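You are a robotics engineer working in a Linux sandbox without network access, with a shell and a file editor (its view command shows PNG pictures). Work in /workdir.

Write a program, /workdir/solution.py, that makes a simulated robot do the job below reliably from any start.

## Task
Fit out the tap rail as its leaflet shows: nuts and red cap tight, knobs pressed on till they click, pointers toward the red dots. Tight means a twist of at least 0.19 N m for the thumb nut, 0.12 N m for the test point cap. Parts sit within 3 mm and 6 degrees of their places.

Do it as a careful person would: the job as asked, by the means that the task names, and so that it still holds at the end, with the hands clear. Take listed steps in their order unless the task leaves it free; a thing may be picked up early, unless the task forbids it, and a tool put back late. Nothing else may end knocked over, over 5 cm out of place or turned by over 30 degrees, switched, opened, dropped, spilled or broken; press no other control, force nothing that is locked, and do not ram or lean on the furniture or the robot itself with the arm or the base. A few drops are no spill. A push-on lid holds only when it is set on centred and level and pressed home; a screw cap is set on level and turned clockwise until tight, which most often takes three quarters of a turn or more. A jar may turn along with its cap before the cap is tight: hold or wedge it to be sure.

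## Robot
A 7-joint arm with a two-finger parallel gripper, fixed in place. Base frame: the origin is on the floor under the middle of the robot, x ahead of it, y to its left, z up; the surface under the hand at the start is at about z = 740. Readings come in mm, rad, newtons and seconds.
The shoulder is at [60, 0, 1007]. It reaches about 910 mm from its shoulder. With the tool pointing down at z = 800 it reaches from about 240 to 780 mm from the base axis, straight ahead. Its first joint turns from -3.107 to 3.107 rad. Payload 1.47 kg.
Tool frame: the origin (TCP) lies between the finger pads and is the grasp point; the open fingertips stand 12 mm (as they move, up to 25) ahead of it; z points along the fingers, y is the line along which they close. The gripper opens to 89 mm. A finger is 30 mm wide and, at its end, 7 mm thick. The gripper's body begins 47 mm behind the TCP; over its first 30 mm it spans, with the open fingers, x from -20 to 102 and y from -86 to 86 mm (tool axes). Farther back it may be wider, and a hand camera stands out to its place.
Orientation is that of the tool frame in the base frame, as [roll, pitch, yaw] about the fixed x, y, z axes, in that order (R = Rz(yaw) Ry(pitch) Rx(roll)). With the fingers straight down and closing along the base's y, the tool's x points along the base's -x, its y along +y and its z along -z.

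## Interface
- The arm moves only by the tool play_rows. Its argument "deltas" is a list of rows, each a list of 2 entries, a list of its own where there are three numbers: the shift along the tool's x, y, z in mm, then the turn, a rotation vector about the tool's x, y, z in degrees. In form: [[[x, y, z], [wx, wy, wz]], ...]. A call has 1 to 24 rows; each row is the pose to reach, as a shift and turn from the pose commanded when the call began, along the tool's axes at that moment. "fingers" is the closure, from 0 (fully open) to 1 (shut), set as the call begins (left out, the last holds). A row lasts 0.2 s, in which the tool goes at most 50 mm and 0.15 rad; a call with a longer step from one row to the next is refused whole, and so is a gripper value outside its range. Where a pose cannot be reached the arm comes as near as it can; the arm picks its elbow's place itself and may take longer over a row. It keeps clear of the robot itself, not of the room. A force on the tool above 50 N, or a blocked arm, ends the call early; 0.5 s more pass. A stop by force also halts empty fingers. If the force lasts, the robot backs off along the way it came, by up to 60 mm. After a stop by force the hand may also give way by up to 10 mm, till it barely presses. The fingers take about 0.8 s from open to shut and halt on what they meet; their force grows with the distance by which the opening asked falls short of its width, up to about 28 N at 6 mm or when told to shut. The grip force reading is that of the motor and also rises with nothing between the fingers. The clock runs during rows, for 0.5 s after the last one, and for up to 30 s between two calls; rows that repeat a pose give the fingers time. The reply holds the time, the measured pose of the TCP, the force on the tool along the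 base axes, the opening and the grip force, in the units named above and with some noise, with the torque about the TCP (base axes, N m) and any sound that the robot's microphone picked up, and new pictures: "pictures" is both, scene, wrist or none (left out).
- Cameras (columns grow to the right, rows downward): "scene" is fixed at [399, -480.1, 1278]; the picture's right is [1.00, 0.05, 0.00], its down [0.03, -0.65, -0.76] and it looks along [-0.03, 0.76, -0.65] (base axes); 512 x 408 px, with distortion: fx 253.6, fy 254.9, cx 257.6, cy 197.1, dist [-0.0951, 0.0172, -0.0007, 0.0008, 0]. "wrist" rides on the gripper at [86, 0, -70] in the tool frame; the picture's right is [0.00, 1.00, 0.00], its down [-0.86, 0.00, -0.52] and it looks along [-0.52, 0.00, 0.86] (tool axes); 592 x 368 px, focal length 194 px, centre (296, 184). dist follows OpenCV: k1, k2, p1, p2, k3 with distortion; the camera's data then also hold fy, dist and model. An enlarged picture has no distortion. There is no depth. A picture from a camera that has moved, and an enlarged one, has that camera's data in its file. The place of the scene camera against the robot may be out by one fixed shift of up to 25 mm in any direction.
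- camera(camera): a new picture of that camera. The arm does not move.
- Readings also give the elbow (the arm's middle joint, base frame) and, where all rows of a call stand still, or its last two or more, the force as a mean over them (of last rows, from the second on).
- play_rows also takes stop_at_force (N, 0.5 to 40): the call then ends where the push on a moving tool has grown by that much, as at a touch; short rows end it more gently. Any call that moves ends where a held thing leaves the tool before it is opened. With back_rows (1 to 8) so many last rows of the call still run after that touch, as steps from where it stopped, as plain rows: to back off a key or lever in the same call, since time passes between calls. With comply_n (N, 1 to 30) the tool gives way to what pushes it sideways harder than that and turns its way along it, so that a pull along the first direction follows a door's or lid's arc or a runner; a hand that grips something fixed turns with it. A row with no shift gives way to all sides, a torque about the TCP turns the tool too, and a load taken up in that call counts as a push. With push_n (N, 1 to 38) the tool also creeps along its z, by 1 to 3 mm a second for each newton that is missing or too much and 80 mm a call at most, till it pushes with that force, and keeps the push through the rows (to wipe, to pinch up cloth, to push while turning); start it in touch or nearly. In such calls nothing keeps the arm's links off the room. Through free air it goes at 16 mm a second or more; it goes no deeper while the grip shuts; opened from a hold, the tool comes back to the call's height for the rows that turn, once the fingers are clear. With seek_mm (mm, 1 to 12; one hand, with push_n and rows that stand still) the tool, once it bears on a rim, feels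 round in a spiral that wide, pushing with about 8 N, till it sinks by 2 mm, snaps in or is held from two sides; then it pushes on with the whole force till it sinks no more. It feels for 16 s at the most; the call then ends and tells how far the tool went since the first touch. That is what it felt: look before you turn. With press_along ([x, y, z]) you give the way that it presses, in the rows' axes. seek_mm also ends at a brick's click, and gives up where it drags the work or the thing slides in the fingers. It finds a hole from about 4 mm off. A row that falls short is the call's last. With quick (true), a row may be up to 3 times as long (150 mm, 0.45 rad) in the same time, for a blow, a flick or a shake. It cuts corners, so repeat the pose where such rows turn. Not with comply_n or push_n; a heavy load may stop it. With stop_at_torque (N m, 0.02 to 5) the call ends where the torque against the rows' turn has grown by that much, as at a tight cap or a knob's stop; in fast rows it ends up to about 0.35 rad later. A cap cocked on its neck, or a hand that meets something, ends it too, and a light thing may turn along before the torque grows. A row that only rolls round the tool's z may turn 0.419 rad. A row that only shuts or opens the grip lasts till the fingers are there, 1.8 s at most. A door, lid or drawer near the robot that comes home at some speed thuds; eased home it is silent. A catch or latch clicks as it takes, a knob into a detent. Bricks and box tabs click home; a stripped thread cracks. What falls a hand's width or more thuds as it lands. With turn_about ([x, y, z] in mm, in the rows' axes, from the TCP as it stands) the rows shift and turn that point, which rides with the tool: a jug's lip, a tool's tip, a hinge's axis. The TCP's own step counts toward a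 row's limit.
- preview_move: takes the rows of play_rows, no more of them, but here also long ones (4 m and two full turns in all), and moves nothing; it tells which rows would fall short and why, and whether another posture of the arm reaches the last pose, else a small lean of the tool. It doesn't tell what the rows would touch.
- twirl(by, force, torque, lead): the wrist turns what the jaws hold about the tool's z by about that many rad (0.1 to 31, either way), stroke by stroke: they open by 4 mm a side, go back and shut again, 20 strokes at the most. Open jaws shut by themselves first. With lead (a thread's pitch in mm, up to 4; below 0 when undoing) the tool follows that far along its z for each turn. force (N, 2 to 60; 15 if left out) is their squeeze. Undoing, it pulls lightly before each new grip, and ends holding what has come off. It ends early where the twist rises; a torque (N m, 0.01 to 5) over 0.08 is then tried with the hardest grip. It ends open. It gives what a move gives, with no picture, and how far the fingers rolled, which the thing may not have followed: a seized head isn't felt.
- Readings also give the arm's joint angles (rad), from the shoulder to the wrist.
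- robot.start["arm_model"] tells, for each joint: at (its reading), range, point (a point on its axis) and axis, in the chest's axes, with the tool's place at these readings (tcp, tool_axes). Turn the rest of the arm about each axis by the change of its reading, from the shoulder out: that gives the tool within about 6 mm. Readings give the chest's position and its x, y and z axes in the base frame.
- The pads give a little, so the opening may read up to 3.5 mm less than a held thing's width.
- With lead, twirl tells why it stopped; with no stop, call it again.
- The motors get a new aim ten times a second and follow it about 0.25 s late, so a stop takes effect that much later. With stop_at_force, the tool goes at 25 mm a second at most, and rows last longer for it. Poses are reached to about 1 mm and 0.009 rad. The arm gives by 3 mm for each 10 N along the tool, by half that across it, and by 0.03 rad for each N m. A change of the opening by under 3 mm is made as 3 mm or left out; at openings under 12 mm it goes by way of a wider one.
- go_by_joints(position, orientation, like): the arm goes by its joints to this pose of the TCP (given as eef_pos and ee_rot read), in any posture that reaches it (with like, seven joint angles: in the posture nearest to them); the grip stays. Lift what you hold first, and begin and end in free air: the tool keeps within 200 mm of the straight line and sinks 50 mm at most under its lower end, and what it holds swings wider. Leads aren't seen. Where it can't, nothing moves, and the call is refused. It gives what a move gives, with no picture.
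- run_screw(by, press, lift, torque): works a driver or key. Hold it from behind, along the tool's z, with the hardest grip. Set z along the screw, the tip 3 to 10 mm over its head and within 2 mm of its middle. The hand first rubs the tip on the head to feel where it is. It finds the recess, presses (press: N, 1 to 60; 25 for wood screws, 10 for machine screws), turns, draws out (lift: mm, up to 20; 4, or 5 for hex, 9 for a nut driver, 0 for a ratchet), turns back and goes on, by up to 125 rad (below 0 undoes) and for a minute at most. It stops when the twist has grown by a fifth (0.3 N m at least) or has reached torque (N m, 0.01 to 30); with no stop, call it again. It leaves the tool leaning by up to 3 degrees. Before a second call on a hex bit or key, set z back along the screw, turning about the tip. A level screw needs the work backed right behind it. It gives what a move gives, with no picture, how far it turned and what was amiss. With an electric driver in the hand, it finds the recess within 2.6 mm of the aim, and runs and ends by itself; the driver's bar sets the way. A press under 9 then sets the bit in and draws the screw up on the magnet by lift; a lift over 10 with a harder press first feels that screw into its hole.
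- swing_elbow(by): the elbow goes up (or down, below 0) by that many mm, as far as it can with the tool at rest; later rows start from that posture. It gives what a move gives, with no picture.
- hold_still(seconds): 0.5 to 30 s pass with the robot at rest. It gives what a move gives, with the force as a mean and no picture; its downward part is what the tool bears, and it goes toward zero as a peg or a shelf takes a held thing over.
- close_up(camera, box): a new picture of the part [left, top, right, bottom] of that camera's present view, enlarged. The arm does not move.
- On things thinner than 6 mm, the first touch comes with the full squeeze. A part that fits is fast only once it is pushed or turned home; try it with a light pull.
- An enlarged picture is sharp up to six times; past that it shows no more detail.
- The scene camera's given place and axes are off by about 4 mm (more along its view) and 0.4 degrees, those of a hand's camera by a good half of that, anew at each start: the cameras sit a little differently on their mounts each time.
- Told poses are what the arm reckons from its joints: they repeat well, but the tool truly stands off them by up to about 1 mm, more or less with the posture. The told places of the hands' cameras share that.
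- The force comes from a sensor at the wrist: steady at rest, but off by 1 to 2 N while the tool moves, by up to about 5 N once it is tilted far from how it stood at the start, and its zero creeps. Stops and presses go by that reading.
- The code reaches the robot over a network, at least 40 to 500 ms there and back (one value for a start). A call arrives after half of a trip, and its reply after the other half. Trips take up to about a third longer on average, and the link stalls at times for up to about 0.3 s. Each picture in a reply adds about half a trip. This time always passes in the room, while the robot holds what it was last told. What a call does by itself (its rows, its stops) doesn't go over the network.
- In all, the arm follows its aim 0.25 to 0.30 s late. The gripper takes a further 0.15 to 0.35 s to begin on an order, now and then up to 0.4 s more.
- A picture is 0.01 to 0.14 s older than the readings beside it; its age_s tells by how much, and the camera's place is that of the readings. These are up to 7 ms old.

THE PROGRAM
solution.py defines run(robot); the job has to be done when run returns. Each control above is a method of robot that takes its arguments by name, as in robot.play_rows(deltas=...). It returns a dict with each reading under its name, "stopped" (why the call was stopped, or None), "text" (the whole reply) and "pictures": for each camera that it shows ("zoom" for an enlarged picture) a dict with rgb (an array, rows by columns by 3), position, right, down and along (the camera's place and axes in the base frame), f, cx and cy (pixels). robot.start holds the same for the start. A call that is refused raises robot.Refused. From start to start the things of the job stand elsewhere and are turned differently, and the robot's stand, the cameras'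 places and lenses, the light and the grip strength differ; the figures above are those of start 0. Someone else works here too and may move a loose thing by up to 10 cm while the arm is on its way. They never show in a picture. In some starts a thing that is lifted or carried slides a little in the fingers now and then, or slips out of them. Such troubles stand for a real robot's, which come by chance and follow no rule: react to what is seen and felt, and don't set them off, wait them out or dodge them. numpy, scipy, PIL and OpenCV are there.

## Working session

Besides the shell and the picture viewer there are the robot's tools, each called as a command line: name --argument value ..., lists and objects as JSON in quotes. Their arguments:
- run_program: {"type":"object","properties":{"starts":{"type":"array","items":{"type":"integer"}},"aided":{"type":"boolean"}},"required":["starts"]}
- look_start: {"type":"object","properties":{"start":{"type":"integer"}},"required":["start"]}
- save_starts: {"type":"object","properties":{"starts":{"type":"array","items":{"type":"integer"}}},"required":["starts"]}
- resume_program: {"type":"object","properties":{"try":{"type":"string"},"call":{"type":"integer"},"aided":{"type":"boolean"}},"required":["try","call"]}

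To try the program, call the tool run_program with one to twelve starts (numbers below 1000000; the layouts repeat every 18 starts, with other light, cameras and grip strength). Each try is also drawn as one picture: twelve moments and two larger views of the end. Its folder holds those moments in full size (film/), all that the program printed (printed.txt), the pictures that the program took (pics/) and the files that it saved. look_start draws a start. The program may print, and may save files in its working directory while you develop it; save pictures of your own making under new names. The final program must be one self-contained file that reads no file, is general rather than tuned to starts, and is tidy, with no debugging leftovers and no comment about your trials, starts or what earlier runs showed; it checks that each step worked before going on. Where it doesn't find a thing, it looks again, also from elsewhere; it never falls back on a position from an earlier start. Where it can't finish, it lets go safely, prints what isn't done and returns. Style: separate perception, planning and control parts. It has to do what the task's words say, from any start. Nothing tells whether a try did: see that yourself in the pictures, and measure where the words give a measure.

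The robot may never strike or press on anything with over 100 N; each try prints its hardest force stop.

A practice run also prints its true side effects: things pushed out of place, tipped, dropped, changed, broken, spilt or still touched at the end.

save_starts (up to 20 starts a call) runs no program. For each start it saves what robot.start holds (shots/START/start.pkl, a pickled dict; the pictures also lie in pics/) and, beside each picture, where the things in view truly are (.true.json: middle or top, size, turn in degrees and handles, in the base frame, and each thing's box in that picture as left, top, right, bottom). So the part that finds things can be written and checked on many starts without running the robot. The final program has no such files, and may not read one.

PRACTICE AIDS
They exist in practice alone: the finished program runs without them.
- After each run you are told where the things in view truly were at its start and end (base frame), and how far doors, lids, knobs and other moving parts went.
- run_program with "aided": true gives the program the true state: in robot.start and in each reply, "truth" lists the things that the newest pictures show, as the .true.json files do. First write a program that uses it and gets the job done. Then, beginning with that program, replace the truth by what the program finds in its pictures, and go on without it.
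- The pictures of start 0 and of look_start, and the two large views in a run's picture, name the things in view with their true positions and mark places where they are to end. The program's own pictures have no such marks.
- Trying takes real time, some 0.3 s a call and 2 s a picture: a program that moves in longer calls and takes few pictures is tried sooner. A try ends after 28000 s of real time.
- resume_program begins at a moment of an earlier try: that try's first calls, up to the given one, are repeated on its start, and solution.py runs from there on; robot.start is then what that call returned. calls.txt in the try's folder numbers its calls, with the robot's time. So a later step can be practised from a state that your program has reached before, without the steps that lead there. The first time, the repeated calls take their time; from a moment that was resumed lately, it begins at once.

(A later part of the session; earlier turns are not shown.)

```bash
cd /workdir; cat src/00_head.py src/12_things.py
```

```text
"""Fits out the tap rail as its leaflet shows.

Order: red cap, three seals, three taps, three spark switches, the control
panel, two thumb nuts, three bezels, three knobs.

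The file has five parts: geometry, the shapes of the things, perception,
planning and control.  Lengths are in mm, angles in rad, forces in N.
"""
from copy import copy
from dataclasses import dataclass, replace
from functools import cached_property
from itertools import chain, product

import cv2
import numpy as np
from scipy.optimize import least_squares
from scipy.spatial import cKDTree
from scipy.spatial.transform import Rotation

# =============================================================================
# Geometry
# =============================================================================

UP = np.array([0.0, 0.0, 1.0])
DEG = np.pi / 180
HALF_TURNS = np.pi * np.vstack([np.zeros(3), np.eye(3)])


def unit(v):
    return v / np.maximum(np.linalg.norm(v, axis=-1, keepdims=True), 1e-9)


def wrap(angle, period=2 * np.pi):
    return (angle + period / 2) % period - period / 2


def turn(rotvec):
    return cv2.Rodrigues(np.array(rotvec, float))[0]


def rotvec_of(matrix):
    return Rotation.from_matrix(matrix).as_rotvec()


def heading(angle):
    return np.array([np.cos(angle), np.sin(angle), 0.0])


def bearing_of(vector):
    return np.arctan2(vector[1], vector[0])


class Pose:
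    """A rigid placement: origin p, axes in the columns of R."""

    def __init__(self, p=(0, 0, 0), R=None):
        self.p = np.array(p, float)
        self.R = np.eye(3) if R is None else np.array(R, float)

    @staticmethod
    def upright(p, yaw=0.0):
        return Pose(p, turn(UP * yaw))

    def __matmul__(self, other):
        return Pose(self.p + self.R @ other.p, self.R @ other.R)

    def inverse(self):
        return Pose(-self.R.T @ self.p, self.R.T)

    def to_world(self, points):
        return np.asarray(points, float) @ self.R.T + self.p

    def to_local(self, points):
        return (np.asarray(points, float) - self.p) @ self.R

    def shifted(self, shift):
        return Pose(self.p + shift, self.R)

    def raised(self, height):
        return self.shifted(UP * height)

    @property
    def yaw(self):
        return bearing_of(self.R[:, 0])

    @property
    def tilt(self):
        return np.arccos(np.clip(self.R[2, 2], -1, 1))


# The rail's frame: origin on the bench under the middle nipple, x toward the
# test point, y toward the forks.  A part's frame: origin in the middle of its
# foot, axes as the rail's once the part is fitted.

TAP_XS = (-70.0, 0.0, 70.0)
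POST_XS = (-112.0, 122.0)
TEST_POINT_X = 178.0
BOARD = box(-175, 205, -35, 52.5, 0, 10)
TUBE = box(-160, 194, -11.5, 11.5, 10, 32)
ALONG_Y = turn([-np.pi / 2, 0, 0])


def nipple(x):
    return [Lathe([(4.35, 32), (4.35, 49.6), (3.0, 51.3)], [(2.05, 51.3)], Pose([x, 0, 0]))]


def fork(x):
    return [box(x - 11, x + 11, 30, 36, 10, 52.5), box(x - 11, x - 5.3, 30, 36, 52.5, 66),
            box(x + 5.3, x + 11, 30, 36, 52.5, 66)]


def post(x):
    return [Prism(polygon(7.55, 6, np.pi / 6), 32, 77.7, Pose([x, 0, 0])),
            Lathe([(2.85, 77.7), (2.85, 91.4), (2.05, 92.2)], at=Pose([x, 0, 0]))]


def test_point(x):
    return [Prism(polygon(10.2, 6, np.pi / 6), 32, 41, Pose([x, 0, 0])),
            Lathe([(4.9, 41), (4.9, 49.2), (3.95, 50.2)], at=Pose([x, 0, 0]))]


def bore_mark(radius, z):
    """The mouth of a blind bore.  It alone tells which way up its part is, so its many corners give it weight."""
    return Mark(polygon(radius, 140), z)


RAIL = Shape([BOARD, TUBE, *test_point(TEST_POINT_X), *post(POST_XS[0]), *post(POST_XS[1]),
              *(solid for x in TAP_XS for solid in nipple(x) + fork(x))], step=2.5)

CAP = Shape([Lathe([(11.6, 0.1), (11.6, 14.4), (10.8, 15.2)], smooth=[1]), bore_mark(5.5, 0.1)], 0.8)
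SEAL = Shape([Lathe([(9, 0.4), (9, 7.3), (8.4, 8)], [(4.85, 0), (4.85, 7.35), (5.5, 8)])], 0.7)
TAP_BODY = Shape([Lathe([(11.7, 0), (11.7, 12.3)]), box(-11.6, 11.6, -12.5, 12.5, 12.3, 25.5),
                  Lathe([(3.9, 25.5), (3.9, 70.9), (2.5, 72.3)])])
OUTLET = Shape([Lathe([(4.35, 22.6), (4.35, 40.6)], [(2.2, 40.6)], Pose([0, 0, 18.1], ALONG_Y))], 0.8)
TAP = Shape([*TAP_BODY.solids, Prism(polygon(7, 6, np.pi / 6), 12.5, 22.6, Pose([0, 0, 18.1], ALONG_Y)),
             *OUTLET.solids])
SWITCH = Shape([box(-15.35, 15.35, -12.85, 12.85, 3.9, 12.85), *(Mark(polygon(4.65, 32), z) for z in (3.9, 12.85)),
                box(-15.35, -13.4, -12.85, 12.85, 0, 3.9), box(13.4, 15.35, -12.85, 12.85, 0, 3.9)], 0.9)
RED_DOTS = np.array([(x, 23.35, 10.5) for x in TAP_XS])
PANEL_HOLES = [polygon(5.65, 36, 0, x) for x in TAP_XS] + [polygon(3.7, 24, 0, x) for x in POST_XS]
PANEL_FACE = Shape([*(Mark(hole, 10.5) for hole in PANEL_HOLES),
                    *(Mark(polygon(3.0, 16, 0, x, y), z) for x, y, z in RED_DOTS)])
PANEL = Shape([box(-130, 140, -27, 27, 8, 10.5), box(-130, 140, -27, -25, 0, 8), box(-130, 140, 25, 27, 0, 8),
               *PANEL_FACE.solids, *(Mark(hole, 8) for hole in PANEL_HOLES)], 4.0)
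PANEL_MIDDLE = np.array([5, 0, 5.25])
NUT = Shape([Lathe([(7.5, 0), (7.5, 5.4), (13, 5.41), (13, 13.35), (12.35, 14)],
                   [(3.3, 0), (3.3, 13.35), (3.95, 14)])], 0.8)
BEZEL = Shape([Lathe([(18.5, 0.8), (18.5, 6.8), (17.5, 8)], [(4.6, 0), (4.6, 6.8), (5.45, 8)])], 1.0)
KNOB = Shape([Lathe([(17, 0.2), (17, 24.1), (15.2, 25.3)], smooth=[2]), bore_mark(4.4, 0.2)], 1.0)
POINTER = Shape([Mark(rectangle(-1.5, 1.5, 0.8, 15.6), 26)], 0.5)


@dataclass(frozen=True, eq=False)
class Kind:
    """A sort of loose part."""

    name: str
    shape: Shape
    colour: str
    face: float           # height of the face by which it is found
    radius: float         # of that face
    height: float
    band: tuple           # the heights between which the fingers may grip it
    rests: tuple          # how it may lie after a fall: its tilt and its turn about its own axis, in degrees
    steady: float         # the tilt, in degrees, from which it comes to stand by itself
    sure: float           # the share of its edges that has to show
    period: float = 0.0   # the turn after which it looks the same; 0 if any turn will do
    turned: bool = True   # whether its outline is the same from all sides

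    @property
    def core(self):
        """The middle of its bulk."""
        return min(self.face, self.height / 2) * UP


ON_EDGE, ON_TOP = (90, 0), (180, 0)
CAPS = Kind("red cap", CAP, "red", 15, 11.2, 15.2, (1, 14), (ON_EDGE, ON_TOP), 31, 0.4)
SEALS = Kind("seal", SEAL, "green", 8, 8.8, 8, (0.5, 7.5), (ON_EDGE,), 35, 0.45)
TAPS = Kind("tap", TAP, "brass", 22, 13, 72.3, (30, 66), ((95, 0), (95, 90), (95, 180)), 4, 0.3, 2 * np.pi, False)
SWITCHES = Kind("spark switch", SWITCH, "blue", 12.85, 14, 12.85, (4, 12.5), (ON_EDGE, (90, 90), ON_TOP), 31, 0.45,
                np.pi, False)
PANELS = Kind("control panel", PANEL, "grey", 10.5, 27, 10.5, (0, 10.5), (ON_TOP,), 0, 0.53, 2 * np.pi, False)
NUTS = Kind("thumb nut", NUT, "grey", 14, 12.7, 14, (5.5, 13.5), ((44, 0), ON_EDGE, ON_TOP), 20, 0.5)
BEZELS = Kind("bezel", BEZEL, "grey", 8, 18, 8, (0.5, 7.5), (ON_EDGE,), 35, 0.5)
KNOBS = Kind("knob", KNOB, "grey", 24.5, 16.6, 26, (1, 24), (ON_EDGE, ON_TOP), 31, 0.5, 2 * np.pi)
KINDS = (CAPS, SEALS, TAPS, SWITCHES, PANELS, NUTS, BEZELS, KNOBS)

# The twist (N m) that makes a threaded part tight.
TIGHT = {CAPS: 0.12, NUTS: 0.19}


@dataclass(frozen=True, eq=False)
class Seat:
    """Where a part belongs on the rail."""

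    kind: Kind
    x: float
    z: float       # of the part's foot when it is home
    entry: float   # of the part's foot when it meets its pin
    pin: Shape     # what it goes on to

    @property
    def pose(self):
        return Pose([self.x, 0, self.z])

    @property
    def depth(self):
        return self.entry - self.z

    @property
    def name(self):
        return f"{self.kind.name} at x = {self.x:.0f} on the rail"


SPINDLE_TOP = 113.7
FITTED_PANEL = box(-130, 140, -27, 27, 70.9, 81.4)


def spindles(*xs):
    return Shape([Lathe([(3.9, SPINDLE_TOP - 22), (3.9, SPINDLE_TOP - 1.4), (2.5, SPINDLE_TOP)], at=Pose([x, 0, 0]))
                  for x in xs], 0.6)


# In the leaflet's order.
SEATS = [Seat(CAPS, TEST_POINT_X, 41.4, 50.2, Shape(test_point(TEST_POINT_X), 0.6)),
         *(Seat(SEALS, x, 33.2, 51.3, Shape(nipple(x), 0.6)) for x in TAP_XS),
         *(Seat(TAPS, x, 41.4, 51.3, Shape(nipple(x), 0.6)) for x in TAP_XS),
         *(Seat(SWITCHES, x, 63.3, SPINDLE_TOP - 3.9, spindles(x)) for x in TAP_XS),
         Seat(PANELS, 0, FITTED_PANEL.z0, SPINDLE_TOP - 8, spindles(*TAP_XS)),
         *(Seat(NUTS, x, 81.3, 92.2, Shape(post(x)[1:], 0.5)) for x in POST_XS),
         *(Seat(BEZELS, x, 81.5, SPINDLE_TOP, spindles(x)) for x in TAP_XS),
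         *(Seat(KNOBS, x, 93.7, SPINDLE_TOP, spindles(x)) for x in TAP_XS)]
```

```bash
cd /workdir; cat src/44_job.py
```

```text
class Fitter:
    """Fits one part after another to the rail, and checks each."""

    ATTEMPTS = 8
    # The push (N) that gets a held part on to its pin.
    PUSH = {CAPS: 5, NUTS: 5, KNOBS: 24}

    def __init__(self, handler):
        self.handler, self.arm, self.camera = handler, handler.arm, handler.camera
        self.bench, self.planner = handler.bench, handler.planner
        self.rail = self.bench.rail  # as it showed at the present seat
        self.visited = False         # whether a part may be on the present pin
        self.clicks = 0              # how many had been heard when the present seat was begun

    def complete(self, seat):
        """Fits a seat's part, trying again after a setback."""
        self.rail, self.visited, self.clicks = self.bench.rail, False, self.arm.clicks
        for attempt in range(self.ATTEMPTS):
            try:
                if attempt:
                    self.handler.back_off()
                self.fit(seat)
                self.bench.mark_fitted(seat)
                return
            except Setback as setback:
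                print(f"{seat.name}: {setback}")
        raise Setback(f"the {seat.name} could not be fitted")

    def fit(self, seat):
        kind, handler = seat.kind, self.handler
        tool, found = None, None
        if self.visited or kind in self.bench.fallen:
            tool = self.planner.at_seat(seat)
            handler.travel(tool.raised(seat.depth + 25))
            self.arm.set_gap(GRIPS[kind][0].width + Grip.LET_GO)
            found = self.inspect(seat)
        if found is None:
            handler.fetch(kind, self.bench.rail @ seat.pose)
        elif self.askew(seat, found) or kind not in (CAPS, NUTS, SEALS, KNOBS) and not self.is_home(seat, found):
            self.take_off(seat, found)
        if handler.move is not None:
            tool = self.align(seat)
            found = self.insert(seat, tool)
            if kind is KNOBS:
                found = self.inspect(seat)
                if found is None or self.askew(seat, found):
                    raise Setback("it does not point to its dot")
        if kind in TIGHT:
            self.screw_down(seat, tool, found)
        elif kind in (SEALS, KNOBS):
            self.press_home(seat, tool)
        found = self.inspect(seat)
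        if found is None or not self.is_home(seat, found):
            raise Setback("it is not in its place")

    def inspect(self, seat):
        """The pose, in the rail's frame, of the part on a seat's pin; None if none shows."""
        kind = seat.kind
        view = self.camera.look(self.rail.to_world([seat.x, 0, seat.z + kind.face]), 1.3 if kind is PANELS else 3)
        view.screens.append((self.bench.assembly(), self.rail))
        score, pose = sight_seated(view, seat, self.rail)
        if kind is TAPS:
            pose = self.rail.inverse() @ self.handler.scout.finder.read_outlet(view, self.rail @ pose)
        if score > 0.7 * kind.sure:
            return pose
        score, pose = sight_cocked(view, seat, self.rail) if kind is SEALS else (0.0, None)
        return pose if score > kind.sure else None

    @staticmethod
    def askew(seat, pose):
        return seat.kind.period > 0 and abs(wrap(pose.yaw, seat.kind.period)) > 4 * DEG

    def is_home(self, seat, pose):
        """Whether a part shows in its place.  A twist or a click has told more than a picture can."""
        allowed = 3.6 if seat.kind in (CAPS, NUTS, KNOBS) else 2.4
        return abs(pose.p[2] - seat.z) < allowed and not self.askew(seat, pose)

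    def take_off(self, seat, found):
        """Lifts a part that sits badly off its pin again."""
        part = Part(seat.kind, self.rail @ found)
        move = self.planner.transfer(part, self.rail @ seat.pose)
        if move is None:
            raise Setback("it sits badly and cannot be gripped")
        self.handler.travel(move.take.raised(seat.depth + 25))
        self.arm.set_gap(move.grip.width + move.grip.room)
        self.handler.grasp(move, [])
        self.clicks = self.arm.clicks

    def align(self, seat):
        """Brings the held part just over its pin.  Returns the tool's pose that has the part home."""
        arm, handler, kind = self.arm, self.handler, seat.kind
        tool = handler.tool_for(self.rail @ seat.pose, handler.move.leave)
        target, views = self.rail.to_world([seat.x, 0, seat.entry + 8]), []
        self.visited = True
        if kind is PANELS:
            handler.travel(tool.raised(seat.depth + 20))
        else:
            handler.travel(tool.raised(seat.depth + 69))
            views.append(self.camera.look(target, 3))
            arm.line(tool.raised(seat.depth + 14), 15)
        views.append(self.camera.look(target, 1.3 if kind is PANELS else 3))
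        handler.check_held(views[-1])
        if kind is not PANELS:
            for view in views:
                view.screens.append((kind.shape, view.tool @ handler.in_hand))
            self.rail = sight_pin(views, self.bench.assembly(), seat.pin, self.bench.rail)
        return handler.tool_for(self.rail @ seat.pose, tool)

    def insert(self, seat, home):
        """Lowers the held part on to its pin and lets go.  Returns its pose in the rail's frame."""
        arm, kind = self.arm, seat.kind
        arm.line(home.raised(seat.depth + 3))
        arm.zero_force()
        near = home.raised(max(-3, seat.depth - 6))
        arm.feel(near, 1.2, 3 if kind is SEALS else 4) or arm.feel(home.raised(-4), 2.5)
        enough = home.p[2] + (seat.depth - 2.5 if kind in TIGHT else min(8, seat.depth - 4))
        if kind in TIGHT:
            self.start_thread()
        elif kind is not SEALS and arm.pose.p[2] > enough:
            arm.press(self.PUSH.get(kind, 8), home.p[2] + 2)
        if kind is not SEALS and arm.pose.p[2] > enough:
            self.feel_for_pin(seat, home)
            if arm.pose.p[2] > enough:
                raise Setback("it does not go on to its pin")
        found = self.rail.inverse() @ arm.pose @ self.handler.in_hand
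        self.handler.let_go(0 if kind in TIGHT else 25)
        return found

    def feel_for_pin(self, seat, home):
        arm = self.arm
        arm.rest(6, push_n=max(8, 0.7 * self.PUSH.get(seat.kind, 8)), seek_mm=4)
        if seat.kind in TIGHT:
            self.start_thread()
        else:
            arm.feel(home.raised(-4), 2.5)

    def start_thread(self):
        """Turns the held part a third of a turn under a light push, so that its thread takes."""
        arm = self.arm
        arm.rest(5, push_n=5)
        for _ in range(3):
            if arm.joints[6] < 1.9:
                arm.follow([arm.aim @ spin_by(0.15 * i) for i in range(1, 7)], push_n=5)

    def screw_down(self, seat, tool, found):
        """Runs a threaded part down and proves that it is tight."""
        arm, needed = self.arm, TIGHT[seat.kind]
        open_gap = GRIPS[seat.kind][0].width + Grip.LET_GO
        if arm.pose.p[2] > tool.p[2] + found.p[2] - seat.z + 5:
            arm.feel(tool.raised(found.p[2] - seat.z), 4)
        turned, stopped = 0.0, None
        while not stopped and turned < 70:
            stopped, rolled = arm.twirl(20, needed + 0.075, 1.0)
            turned += max(rolled, 5)
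        for _ in range(3):
            borne = arm.twist(needed + 0.06) if stopped and "twist" in stopped else 0.0
            arm.set_gap(open_gap)
            if borne > needed + 0.025:
                break
            arm.line(arm.aim @ spin_by(-35 * DEG))
        arm.line(arm.aim.raised(25), 12)
        if borne <= needed + 0.025:
            raise Setback(f"it did not come tight: {stopped}")

    def press_home(self, seat, tool):
        """Presses on a part's top with the fingertips: astride the nipple for a seal, shut for a knob."""
        arm, kind = self.arm, seat.kind
        gap = 11.0 if kind is SEALS else 6.0
        home = Pose(self.rail.to_world([seat.x, 0, seat.z + kind.height + tip_ahead(gap)]), tool.R)
        arm.line(home.raised(seat.depth + 6))
        arm.set_gap(gap)
        arm.zero_force()
        arm.feel(home.raised(-3), 2.0)
        if kind is SEALS:
            if arm.press(26, home.p[2] - 2) > home.p[2] + 1.3:
                arm.press(43, home.p[2] + 0.3)
        elif arm.clicks == self.clicks:
            arm.press(46, home.p[2] - 3, till_click=True)
        if kind is KNOBS:
            arm.line(home.raised(25), 12)
        arm.set_gap(GRIPS[kind][0].width + Grip.LET_GO)  # round a nipple, they may have closed on it
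        arm.line(home.raised(25), 12)
        if kind is KNOBS and arm.clicks == self.clicks:
            raise Setback("it has not clicked")


def run(robot):
    scout = Scout(robot, Arm(robot))
    handler = None
    try:
        scout.prepare()
        handler = Handler(scout)
        fitter = Fitter(handler)
        for seat in SEATS:
            fitter.complete(seat)
    except Setback as setback:
        print(f"Stopped: {setback}.")
    if handler is not None:
        for step in (handler.back_off, scout.rise):
            try:
                step()
            except Setback as setback:
                print(f"While clearing the hand: {setback}.")
    missing = [seat.name for seat in SEATS if scout.bench is None or seat not in scout.bench.fitted]
    print("Not done: " + "; ".join(missing) if missing else "The tap rail is fitted out.")
```

```bash
cd /workdir; cat src/34_plans.py
```

```text
@dataclass(frozen=True)
class Grip:
    """A way to hold a kind of part."""

    width: float         # between the pads
    tips: float          # height of the fingertips over the part's foot
    room: float = 14.0   # how much wider the fingers open to take it
    turns: tuple = ()    # the tool's yaws in the part's frame; any if empty
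    along: float = 0.0   # the grip's place on the part's x axis
    roll: float = 0.0    # a sideways lean for more reach, which the part takes on as it is gripped
    ask: float = 0.0     # the opening asked for to hold it
    lean: float = 0.0    # of the fingers, toward the camera
    inset: float = 15.0  # from the corner of the fingertips that is away from the camera to the part's axis
    play: float = 3.5    # how much less than the width the opening may read

    LET_GO = 7.0         # how much wider the fingers open to let go

    def tool(self, pose, yaw):
        """The tool's pose that holds a part which stands at this pose."""
        axes = tool_down(yaw, self.lean)
        tip = pose.to_world([self.along, 0, self.tips + self.inset * np.sin(self.lean)])
        return Pose(tip - axes @ [self.inset - 15, 0, tip_ahead(self.width)], axes)

    @property
    def rolled(self):
        """The roll about the fingertips, in the tool's frame."""
        tip, spin = tip_ahead(self.width) * UP, turn([self.roll, 0, 0])
        return Pose(tip - spin @ tip, spin)


ALONG, ACROSS = (0, np.pi), (np.pi / 2, -np.pi / 2)

# For each kind, the best grip first.  A seal is soft and is held lightly to stay round.
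GRIPS = {CAPS: [Grip(23.2, 4), Grip(23.2, 4, 8)],
         SEALS: [Grip(17.5, 1.7, ask=16), Grip(17.5, 1.7, 8, ask=16)],
         TAPS: [Grip(7.8, 30, 18)],
         SWITCHES: [Grip(30.7, 4, 14, ACROSS), Grip(30.7, 4, 8, ACROSS), Grip(25.7, 5.5, 12, ALONG)],
         PANELS: [Grip(54, 2.8, 14, ALONG, along) for along in (5, -25, 35)]
         + [Grip(54, 4.2, 12, ALONG, 5, roll * DEG) for roll in (-5, 5, -8, 8)],
         NUTS: [Grip(25.6, 4), Grip(25.6, 4, 8)],
         BEZELS: [Grip(36.6, 2, 12), Grip(36.6, 2, 8)],
         KNOBS: [Grip(33.6, 8), Grip(33.6, 8, 8)]}


@dataclass(eq=False)
class Move:
    """A way to take a part and to set it at a goal."""

    part: Part
    grip: Grip
    goal: Pose
    take: Pose
    leave: Pose


@dataclass(eq=False)
class Flip(Move):
    """A way to turn a panel over."""

    swing: list  # tool poses through the air
    arc: list    # tool poses with the panel's far end on the bench


class Drag(Move):
    """A way to draw a panel along the bench under the fingertips."""


def turning_hold(part, grip, axes, spin, level, beside):
    """Where a hand with these axes best takes a part that is then turned by spin and set down again.

    The fingers stay over the level and off the points beside the part.
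    Returns (merit, tool pose, how far the part has to fall when let go), or None.
    """
    kind = part.kind
    band = part.pose.to_world(np.outer(np.arange(*kind.band, 0.5), UP))
    corners = tip_corners(grip.width) @ axes.T
    way = unit(np.cross(axes[:, 1], UP))
    along, high = (a.reshape(-1, 1) for a in np.meshgrid(np.arange(-32, 32.1, 1.0), [1.2, 2.5, 4, 6, 9]))
    origins = band.mean(0) * [1, 1, 0] + along * way + (level + high) * UP - corners[corners[:, 2].argmin()]
    x, _, z = np.moveaxis((band - origins[:, None]) @ axes, -1, 0)
    depth = tip_ahead(grip.width) - z
    held = 0.5 * np.clip(np.minimum(15 - abs(x), np.minimum(depth, 33 - depth)) / 2, 0, 1).sum(1)
    tips_low = ((origins[:, None] + corners) @ spin[2]).min(1)
    fall = np.maximum((part.surface @ spin[2]).min() - tips_low + 1, 0)
    merit = np.where(held > 2.5, 3 * np.sqrt(np.minimum(held, 16)) - 0.6 * fall, -np.inf)
    for i in np.argsort(-merit)[:min(120, np.isfinite(merit).sum())]:
        tool = Pose(origins[i], axes)
        if (hand_clearance(beside, tool, grip.width + grip.room) > 2
                and (kind is not TAPS or hand_clearance(part.surface[::3], tool, grip.width + 5) > 2.5)):
            return merit[i], tool, fall[i]
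    return None


def tips_spread(axes, width):
    """How far the lowest corner of the fingertips, opened round this width, lies under their middle."""
    return abs(axes[2, :2]) @ [16, width / 2 + 14]


def pinches(part, axes, level):
    """Where the pads of a hand with these axes, kept over a level, bear on opposite sides of a part.

    Returns (merit, width, tool pose) of each, best first.
    """
    local, middle, found = part.surface @ axes, part.middle @ axes[:, 0], []
    for x in np.arange(local[:, 0].min(), local[:, 0].max(), 5.0):
        strip = local[abs(local[:, 0] - x) < 15]
        for depth in np.arange(4, 30, 1.5):
            tip = strip[:, 2].min() + depth
            held = strip[strip[:, 2] < tip]
            low, high = held[:, 1].min(), held[:, 1].max()
            width, tips = high - low, axes @ [x, (low + high) / 2, tip]
            if width > 70 or tips[2] - tips_spread(axes, width) < level + 1.2:
                break
            sides = [held[abs(held[:, 1] - y) < 1][:, [0, 2]] - [x, tip] for y in (low, high)]
            bite = min(np.minimum(15 - abs(side[:, 0]), -side[:, 1]).max() for side in sides)
            apart = np.maximum(*(side.min(0) for side in sides)) - np.minimum(*(side.max(0) for side in sides))
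            askew = np.linalg.norm(np.maximum(apart, 0)) / max(width, 1)
            if width > 5 and bite > 2.5 and askew < 0.25:
                broad = min(15, *(np.linalg.norm(np.ptp(side, axis=0)) for side in sides))
                merit = min(bite, 7) + 0.2 * broad - 15 * askew - 0.05 * (abs(x - middle) + depth)
                found.append((merit, width, Pose(tips - axes[:, 2] * tip_ahead(width), axes)))
    return sorted(found, key=lambda pinch: -pinch[0])


def levelling(part, long, closing):
    """The turn that levels a part's long axis.  A panel held by its faces is also leaned over, to fall face up."""
    spin, facing = turn(np.cross(long, unit(long * [1, 1, 0]))), closing @ part.pose.R[:, 2]
    if part.kind is not PANELS or abs(facing) < 0.7:
        return spin
    face = spin @ closing * np.sign(facing)
    return turn(unit(np.cross(face, UP)) * (32 * DEG - np.arcsin(face[2]))) @ spin


def flip_of(part, ahead, level):
    """The move that turns a panel which lies on its face end over end, in its own place.

    The hand takes it by one end, leaning ahead, and swings it through till it hangs past the vertical.
    Then its far end comes down on the bench and it pivots between the pads as the hand sinks.
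    """
    grip, length, middle = GRIPS[PANELS][0], 250.0, part.pose.to_world(PANEL_MIDDLE)
    pivot = tip_corners(grip.width)[0] + [4, 0, -4]

    def tool(far, lift, angle, lean):
        axes = tool_down(bearing_of(ahead), lean * DEG)
        point = np.r_[middle[:2], level + 6.8 + lift] + far * ahead
        return Pose(point + length * (np.sin(angle * DEG) * UP - np.cos(angle * DEG) * ahead) - axes @ pivot, axes)

    swing = [tool(*way) for way in np.linspace((135, Planner.APPROACH, 0, 42), (-95, 30, 115, -73), 18)]
    arc = [tool(*way) for way in np.linspace((-95, 0, 115, -73), (-135, 0, 180, -10), 9)]
    goal = at_rest(PANELS, turn(np.cross(UP, ahead) * np.pi) @ part.pose.R, np.r_[middle[:2], level])
    return Flip(part, grip, goal, tool(135, 0, 0, 42), arc[-1], swing, arc)


class Bench:
    """What is known of the things on the bench."""

    def __init__(self, rail):
        self.rail = rail
        self.fitted = []
        self.parts = []
        self.fallen = set()  # the kinds of which a part may have fallen over
        self.clutter = np.zeros((0, 3))
        self.bumps = []      # tool poses that the hand could not get to, or got no hold in

    @property
    def level(self):
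        return self.rail.p[2]

    @property
    def shelves(self):
        """The level faces of the rail on which a dropped part may stay."""
        return [BOARD] + [FITTED_PANEL] * any(seat.kind is PANELS for seat in self.fitted)

    def floor_under(self, part):
        """The height of what a part lies on."""
        floors = self.level + np.array([-0.4] + [shelf.z1 for shelf in self.shelves])
        return floors[abs(floors - part.surface[:, 2].min()).argmin()]

    def loose_kinds(self):
        return [kind for kind in KINDS if any(seat.kind is kind and seat not in self.fitted for seat in SEATS)]

    def parts_of(self, kind):
        return sorted((part for part in self.parts if part.kind is kind), key=lambda part: -part.score)

    def mark_fitted(self, seat):
        self.fitted.append(seat)
        self.parts, self.bumps = [part for part in self.parts if part.kind in self.loose_kinds()], []

    def forget(self, kind):
        self.parts, self.bumps = [part for part in self.parts if part.kind is not kind], []

    def bumped(self, tool):
        return any(np.hypot(*(bump.p - tool.p)[:2]) < 15 and np.trace(bump.R.T @ tool.R) > 2.8 for bump in self.bumps)

    def assembly(self):
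        """The rail with what is fitted to it so far."""
        return Shape(RAIL.solids + [solid for seat in self.fitted for solid in seat.kind.shape.placed(seat.pose)], 2.0)

    def obstacles(self, without=None):
        """Points on top of the rail and the parts."""
        things = [(RAIL, self.rail)] + [(seat.kind.shape, self.rail @ seat.pose) for seat in self.fitted]
        return np.vstack([pose.to_world(shape.surface) for shape, pose in things]
                         + [part.surface for part in self.parts if part is not without])


class Planner:
    """Chooses how the hand comes at things."""

    APPROACH = 80.0
    # Lean (degrees) and inset of a grip: plain, off centre for a part in a tight place, leaning for one far away.
    STANCES = ((0, 15), (0, 6), (0, 24), (14, 7), (22, 5), (30, 3), (38, 2), (46, 1))
    # As far as the hand can lean close to the bench, camera down and camera up.
    TURNING_LEANS = np.array([-32, -15, 0, 15, 30, 45, 60]) * DEG

    def __init__(self, kinematics, bench):
        self.kinematics, self.bench = kinematics, bench

    def posture(self, tool, obstacles):
        """The joint angles at a tool pose; None where it is out of reach or the wrist would hit something."""
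        joints = self.kinematics.solve(tool)
        clear = joints is not None and self.kinematics.wrist_is_clear(joints, obstacles, self.bench.level)
        return joints if clear else None

    def merit(self, tool, gap, obstacles, wrist):
        """How well a tool pose suits; None where it would hit something known or is out of reach."""
        over = backed(tool, self.APPROACH)
        if self.kinematics.stretch(over) > Kinematics.REACH or self.bench.bumped(tool):
            return None
        clear = hand_clearance(obstacles, tool, gap)
        joints = self.posture(tool, obstacles) if clear > 1.5 else None
        if joints is None or self.kinematics.solve(over) is None:
            return None
        return (min(clear, 10) + 0.4 * min(hand_clearance(self.bench.clutter, tool, gap), 8)
                - 1.2 * abs(joints[6] - wrist) - 7 * blocks_sight(obstacles, tool))

    def holds(self, grip, pose, room, without=None, roll=Pose(), wrist=0.0):
        """The ways to hold a part at a pose, as {index of the yaw: (merit, tool pose)}."""
        obstacles = self.bench.obstacles(without)
        obstacles = obstacles[np.linalg.norm((obstacles - pose.p)[:, :2], axis=1) < 200 + 200 * grip.lean]
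        tools = [grip.tool(pose, pose.yaw + t) @ roll for t in grip.turns or np.arange(0, 360, 10) * DEG]
        merits = [self.merit(tool, grip.width + room, obstacles, wrist) for tool in tools]
        return {i: (merit, tool) for i, (merit, tool) in enumerate(zip(merits, tools)) if merit is not None}

    def move_with(self, grip, part, goal):
        """The best move of a part to a goal in one grip, or None.  A threaded part leaves the wrist room to turn."""
        keyed, wrist = part.kind.period > np.pi, -1.2 * (part.kind in TIGHT)
        takes = self.holds(grip, part.pose, grip.room, part, grip.rolled)
        leaves = self.holds(grip, goal, Grip.LET_GO, part, wrist=wrist) if takes else {}
        pairs = [(takes[i][0] + 1.5 * leaves[j][0], i, j) for i in takes for j in leaves if i == j or not keyed]
        if not pairs:
            return None
        _, i, j = max(pairs)
        return Move(part, grip, goal, takes[i][1], leaves[j][1])

    def transfer(self, part, goal, lean=0, inset=15):
        """A move of a part to a goal, or None: in the best grip that keeps off the clutter, whose height is a guess."""
        cramped = None
        for grip in GRIPS[part.kind]:
            move = self.move_with(replace(grip, lean=lean * DEG, inset=inset), part, goal)
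            if move and hand_clearance(self.bench.clutter, move.take, grip.width + grip.room) > -10:
                return move
            cramped = cramped or move
        return cramped

    def at_seat(self, seat):
        """The best tool pose for working on a part that is on its pin."""
        holds = self.holds(GRIPS[seat.kind][0], self.bench.rail @ seat.pose, Grip.LET_GO)
        return max(holds.values(), key=lambda hold: hold[0])[1]

    def free_spots(self, part):
        """Roomy places in easy reach where a part may be set down, and a panel turned over if need be; best first."""
        points = Plan(self.bench.rail, (-300, 301), (-260, -60), 15.0).points.reshape(-1, 3)
        bearings = np.array([self.kinematics.bearing(point) for point in points])
        yaws, spine = part.pose.yaw + bearings - self.kinematics.bearing(part.pose.p), np.zeros(1)
        if part.kind is PANELS:
            points, spine = np.vstack([points, points]), np.arange(-120, 121, 30)
            yaws = np.r_[np.full(len(bearings), self.bench.rail.yaw), bearings + np.pi / 2]
        obstacles = np.vstack([self.bench.obstacles(part), self.bench.clutter])
        along = points[:, None, :2] + spine[:, None] * np.c_[np.cos(yaws), np.sin(yaws)][:, None]
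        room = cKDTree(obstacles[:, :2]).query(along)[0].min(1) - part.kind.radius
        merit = np.minimum(room, 45 if part.stands else 70) - 0.02 * np.linalg.norm(points - part.pose.p, axis=1)
        spots, flips = [], part.kind is PANELS and part.pose.tilt > 90 * DEG
        for i in np.argsort(-merit):
            spot = Pose.upright(points[i], yaws[i])
            if (len(spots) < 4 and room[i] > 12 and 330 < self.kinematics.radius(spot.p) < 640
                    and all(np.linalg.norm(spot.p - other.p) > 40 for other in spots)
                    and (not flips or self.suits_flip(part, spot, obstacles))):
                spots.append(spot)
        return spots

    def suits_flip(self, part, spot, obstacles):
        """Whether a spot is a new one for a panel, and lets it be turned over even if it comes to lie a little off."""
        return (np.linalg.norm(spot.p - part.pose.p) > 30
                and all(self.flip(Part(PANELS, spot @ Pose([x, 0, 0])), obstacles) for x in (2, -12)))

    def relocation(self, part):
        """A move that makes a part handier: nearer to upright if it has fallen over, else to a better place."""
        if part.stands:
            spots = self.free_spots(part)
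            moves = (self.transfer(part, spot, *stance) for stance in self.STANCES for spot in spots)
            return next(filter(None, moves), None)
        known = self.bench.obstacles(part)
        obstacles = np.vstack([known, self.bench.clutter])
        if part.kind is PANELS:
            move = part.pose.tilt > 179.9 * DEG and self.flip(part, obstacles)
        else:
            move = self.laying(part, self.turning_takes(part, obstacles), obstacles)
        return move or self.laying(part, self.plain_takes(part, known), obstacles)

    def flip(self, part, obstacles):
        """The better of the two moves that turn a panel over where it lies; None if neither can be made."""
        found = []
        for side in (-1, 1):
            move = flip_of(part, side * heading(part.pose.yaw), self.bench.level)
            gap = move.grip.width + move.grip.room
            merit = self.merit(move.take, gap, obstacles, 0.0)
            if merit is not None and all(self.posture(tool, obstacles) is not None
                                         and hand_clearance(obstacles, tool, gap) > 3
                                         for tool in move.arc[::2] + move.swing[::2]):
                found.append((merit, move))
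        return max(found, key=lambda flip: flip[0])[1] if found else None

    def drag(self, part):
        """A move that draws a panel away from the rail if it lies close by, else None."""
        aside = self.bench.rail.to_local(part.middle)[1]
        away, grip = np.sign(aside) * self.bench.rail.R[:, 1], Grip(30, 0, 0)
        if part.kind is PANELS and 40 < abs(aside) < 115:
            axes = tool_down(part.pose.yaw + np.sign(heading(part.pose.yaw + np.pi / 2) @ away) * np.pi / 2)
            touch = Pose(part.pose.to_world(PANEL_MIDDLE) + tip_ahead(grip.width) * UP, axes)
            if self.merit(touch, grip.width, self.bench.obstacles(part), 0.0) is not None:
                return Drag(part, grip, part.pose.shifted(40 * away), touch, touch.shifted(40 * away))
        return None

    def turning_takes(self, part, obstacles):
        """The ways to take a fallen part, as (merit, grip, tool pose, the turn it is given, its fall), best first.

        The fingers close along a level hinge, and the hand leans about it.  That turns a part by a quarter
        at most: one that lies on its top is laid on its edge first.
        """
        kind, tilt = part.kind, part.pose.tilt
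        if tilt < 135 * DEG:
            hinges, wanted, spare = [unit(np.cross(part.pose.R[:, 2], UP))], tilt, kind.steady * DEG
        else:
            hinges = [heading(part.pose.yaw + a * DEG) for a in range(0, 180, 20 if kind.turned else 90)]
            wanted, spare = 92 * DEG, 8 * DEG
        takes, beside, floor = [], obstacles[part.distance(obstacles) < 30], self.bench.floor_under(part) + 0.4
        for hinge, side, lean in product(hinges, (1, -1), self.TURNING_LEANS):
            angle = abs(np.clip(lean + side * wanted, *self.TURNING_LEANS[[0, -1]]) - lean)
            if wanted - angle > max(spare, wanted - 91 * DEG):
                continue
            width = np.ptp(part.surface @ hinge) if kind is SWITCHES else GRIPS[kind][0].width
            grip, spin = replace(GRIPS[kind][0], width=width), turn(hinge * angle)
            axes = tool_down(bearing_of(side * hinge) + np.pi / 2, lean)
            hold = turning_hold(part, grip, axes, spin, floor, beside)
            merit = hold and self.merit(hold[1], grip.width + grip.room, obstacles, 0.0)
            if merit is not None:
                takes.append((merit + 2 * hold[0] + 8 * angle - 2 * abs(lean), grip, hold[1], spin, hold[2]))
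        return sorted(takes, key=lambda take: -take[0])

    def plain_takes(self, part, obstacles):
        """The ways to take a fallen part at all, listed like turning_takes."""
        long = part.pose.R[:, 0 if part.kind is PANELS else abs(part.pose.R[2]).argmin()]
        surface, takes = part.surface, []
        yaws = range(0, 360, 180 if part.kind is PANELS else 15)
        for yaw, roll, lean in product(yaws, (0, -12, 12, -25, 25), (0, -15, 15, 30)):
            axes = tool_down(bearing_of(long) + yaw * DEG, lean * DEG) @ turn([roll * DEG, 0, 0])
            spin = levelling(part, long, axes[:, 1])
            for firm, width, tool in pinches(part, axes, self.bench.level):
                grip = Grip(width, 0, ask=0.9 * width * (part.kind is SEALS), play=3.5 + 0.2 * width)
                merit = self.merit(tool, width + grip.room, obstacles, 0.0)
                if merit is not None and hand_clearance(surface[::3], tool, width + grip.room) > 2:
                    tips = spin[2] @ tool.to_world(tip_ahead(width) * UP) - tips_spread(spin @ axes, width)
                    fall = max(0.0, (surface @ spin[2]).min() - tips + 1)
                    takes.append((merit + 2 * firm - 0.08 * (abs(roll) + abs(lean)), grip, tool, spin, fall))
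                    break
        return sorted(takes, key=lambda take: -take[0])

    def laying(self, part, takes, obstacles):
        """A move by one of these takes that sets a fallen part down in a roomy place.

        Unless it then stands, it is laid so that the next move can turn it on.
        """
        spots, panel = self.free_spots(part), part.kind is PANELS
        for _, grip, take, spin, fall in takes[:4]:
            moves = []
            for spot, yaw in product(spots, np.arange(0, 360, 180 if panel else 24) * DEG):
                axes = turn(UP * (spot.yaw - part.pose.yaw + yaw)) @ spin @ part.pose.R
                laid = Part(part.kind, at_rest(part.kind, axes, spot.p))
                leave = laid.pose.raised(fall) @ part.pose.inverse() @ take
                merit = self.merit(leave, grip.width + Grip.LET_GO, obstacles, 0.0)
                if merit is not None and laid.pose.tilt > 40 * DEG and not panel:
                    onward = self.turning_takes(laid, obstacles)
                    merit = merit + onward[0][0] if onward else None
                if merit is not None:
                    moves.append((merit, Move(part, grip, laid.pose, take, leave)))
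            if moves:
                return max(moves, key=lambda move: move[0])[1]
        return None

    def next_move(self, kind, goal):
        """Takes a part of this kind to the goal, else makes one handier, else takes away what stands beside it."""
        parts = sorted(self.bench.parts_of(kind), key=lambda part: not part.stands)
        beside = [other for part in parts for other in self.bench.parts
                  if other is not part and other.distance(part.middle) < 60]
        moves = chain((self.transfer(part, goal) for part in parts if part.stands),
                      map(self.relocation, parts), map(self.drag, parts), map(self.relocation, beside))
        return next(filter(None, moves), None)

    def viewpoint(self, target, distance, side=0, slant=0):
        """A reachable tool pose that looks down on a point, turned by about side and slanting by slant degrees."""
        for yaw in side + np.array([0, 30, -30, 60, -60]):
            for lean in np.array([18, 10, 26, 0, 34, -10, 42]) - slant:
                axes = tool_down(self.bench.rail.yaw + np.pi / 2 + yaw * DEG, lean * DEG)
                tool = viewpoint(target, axes, distance, 18 * DEG)
                if self.kinematics.solve(tool) is not None:
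                    return tool
        return None
```

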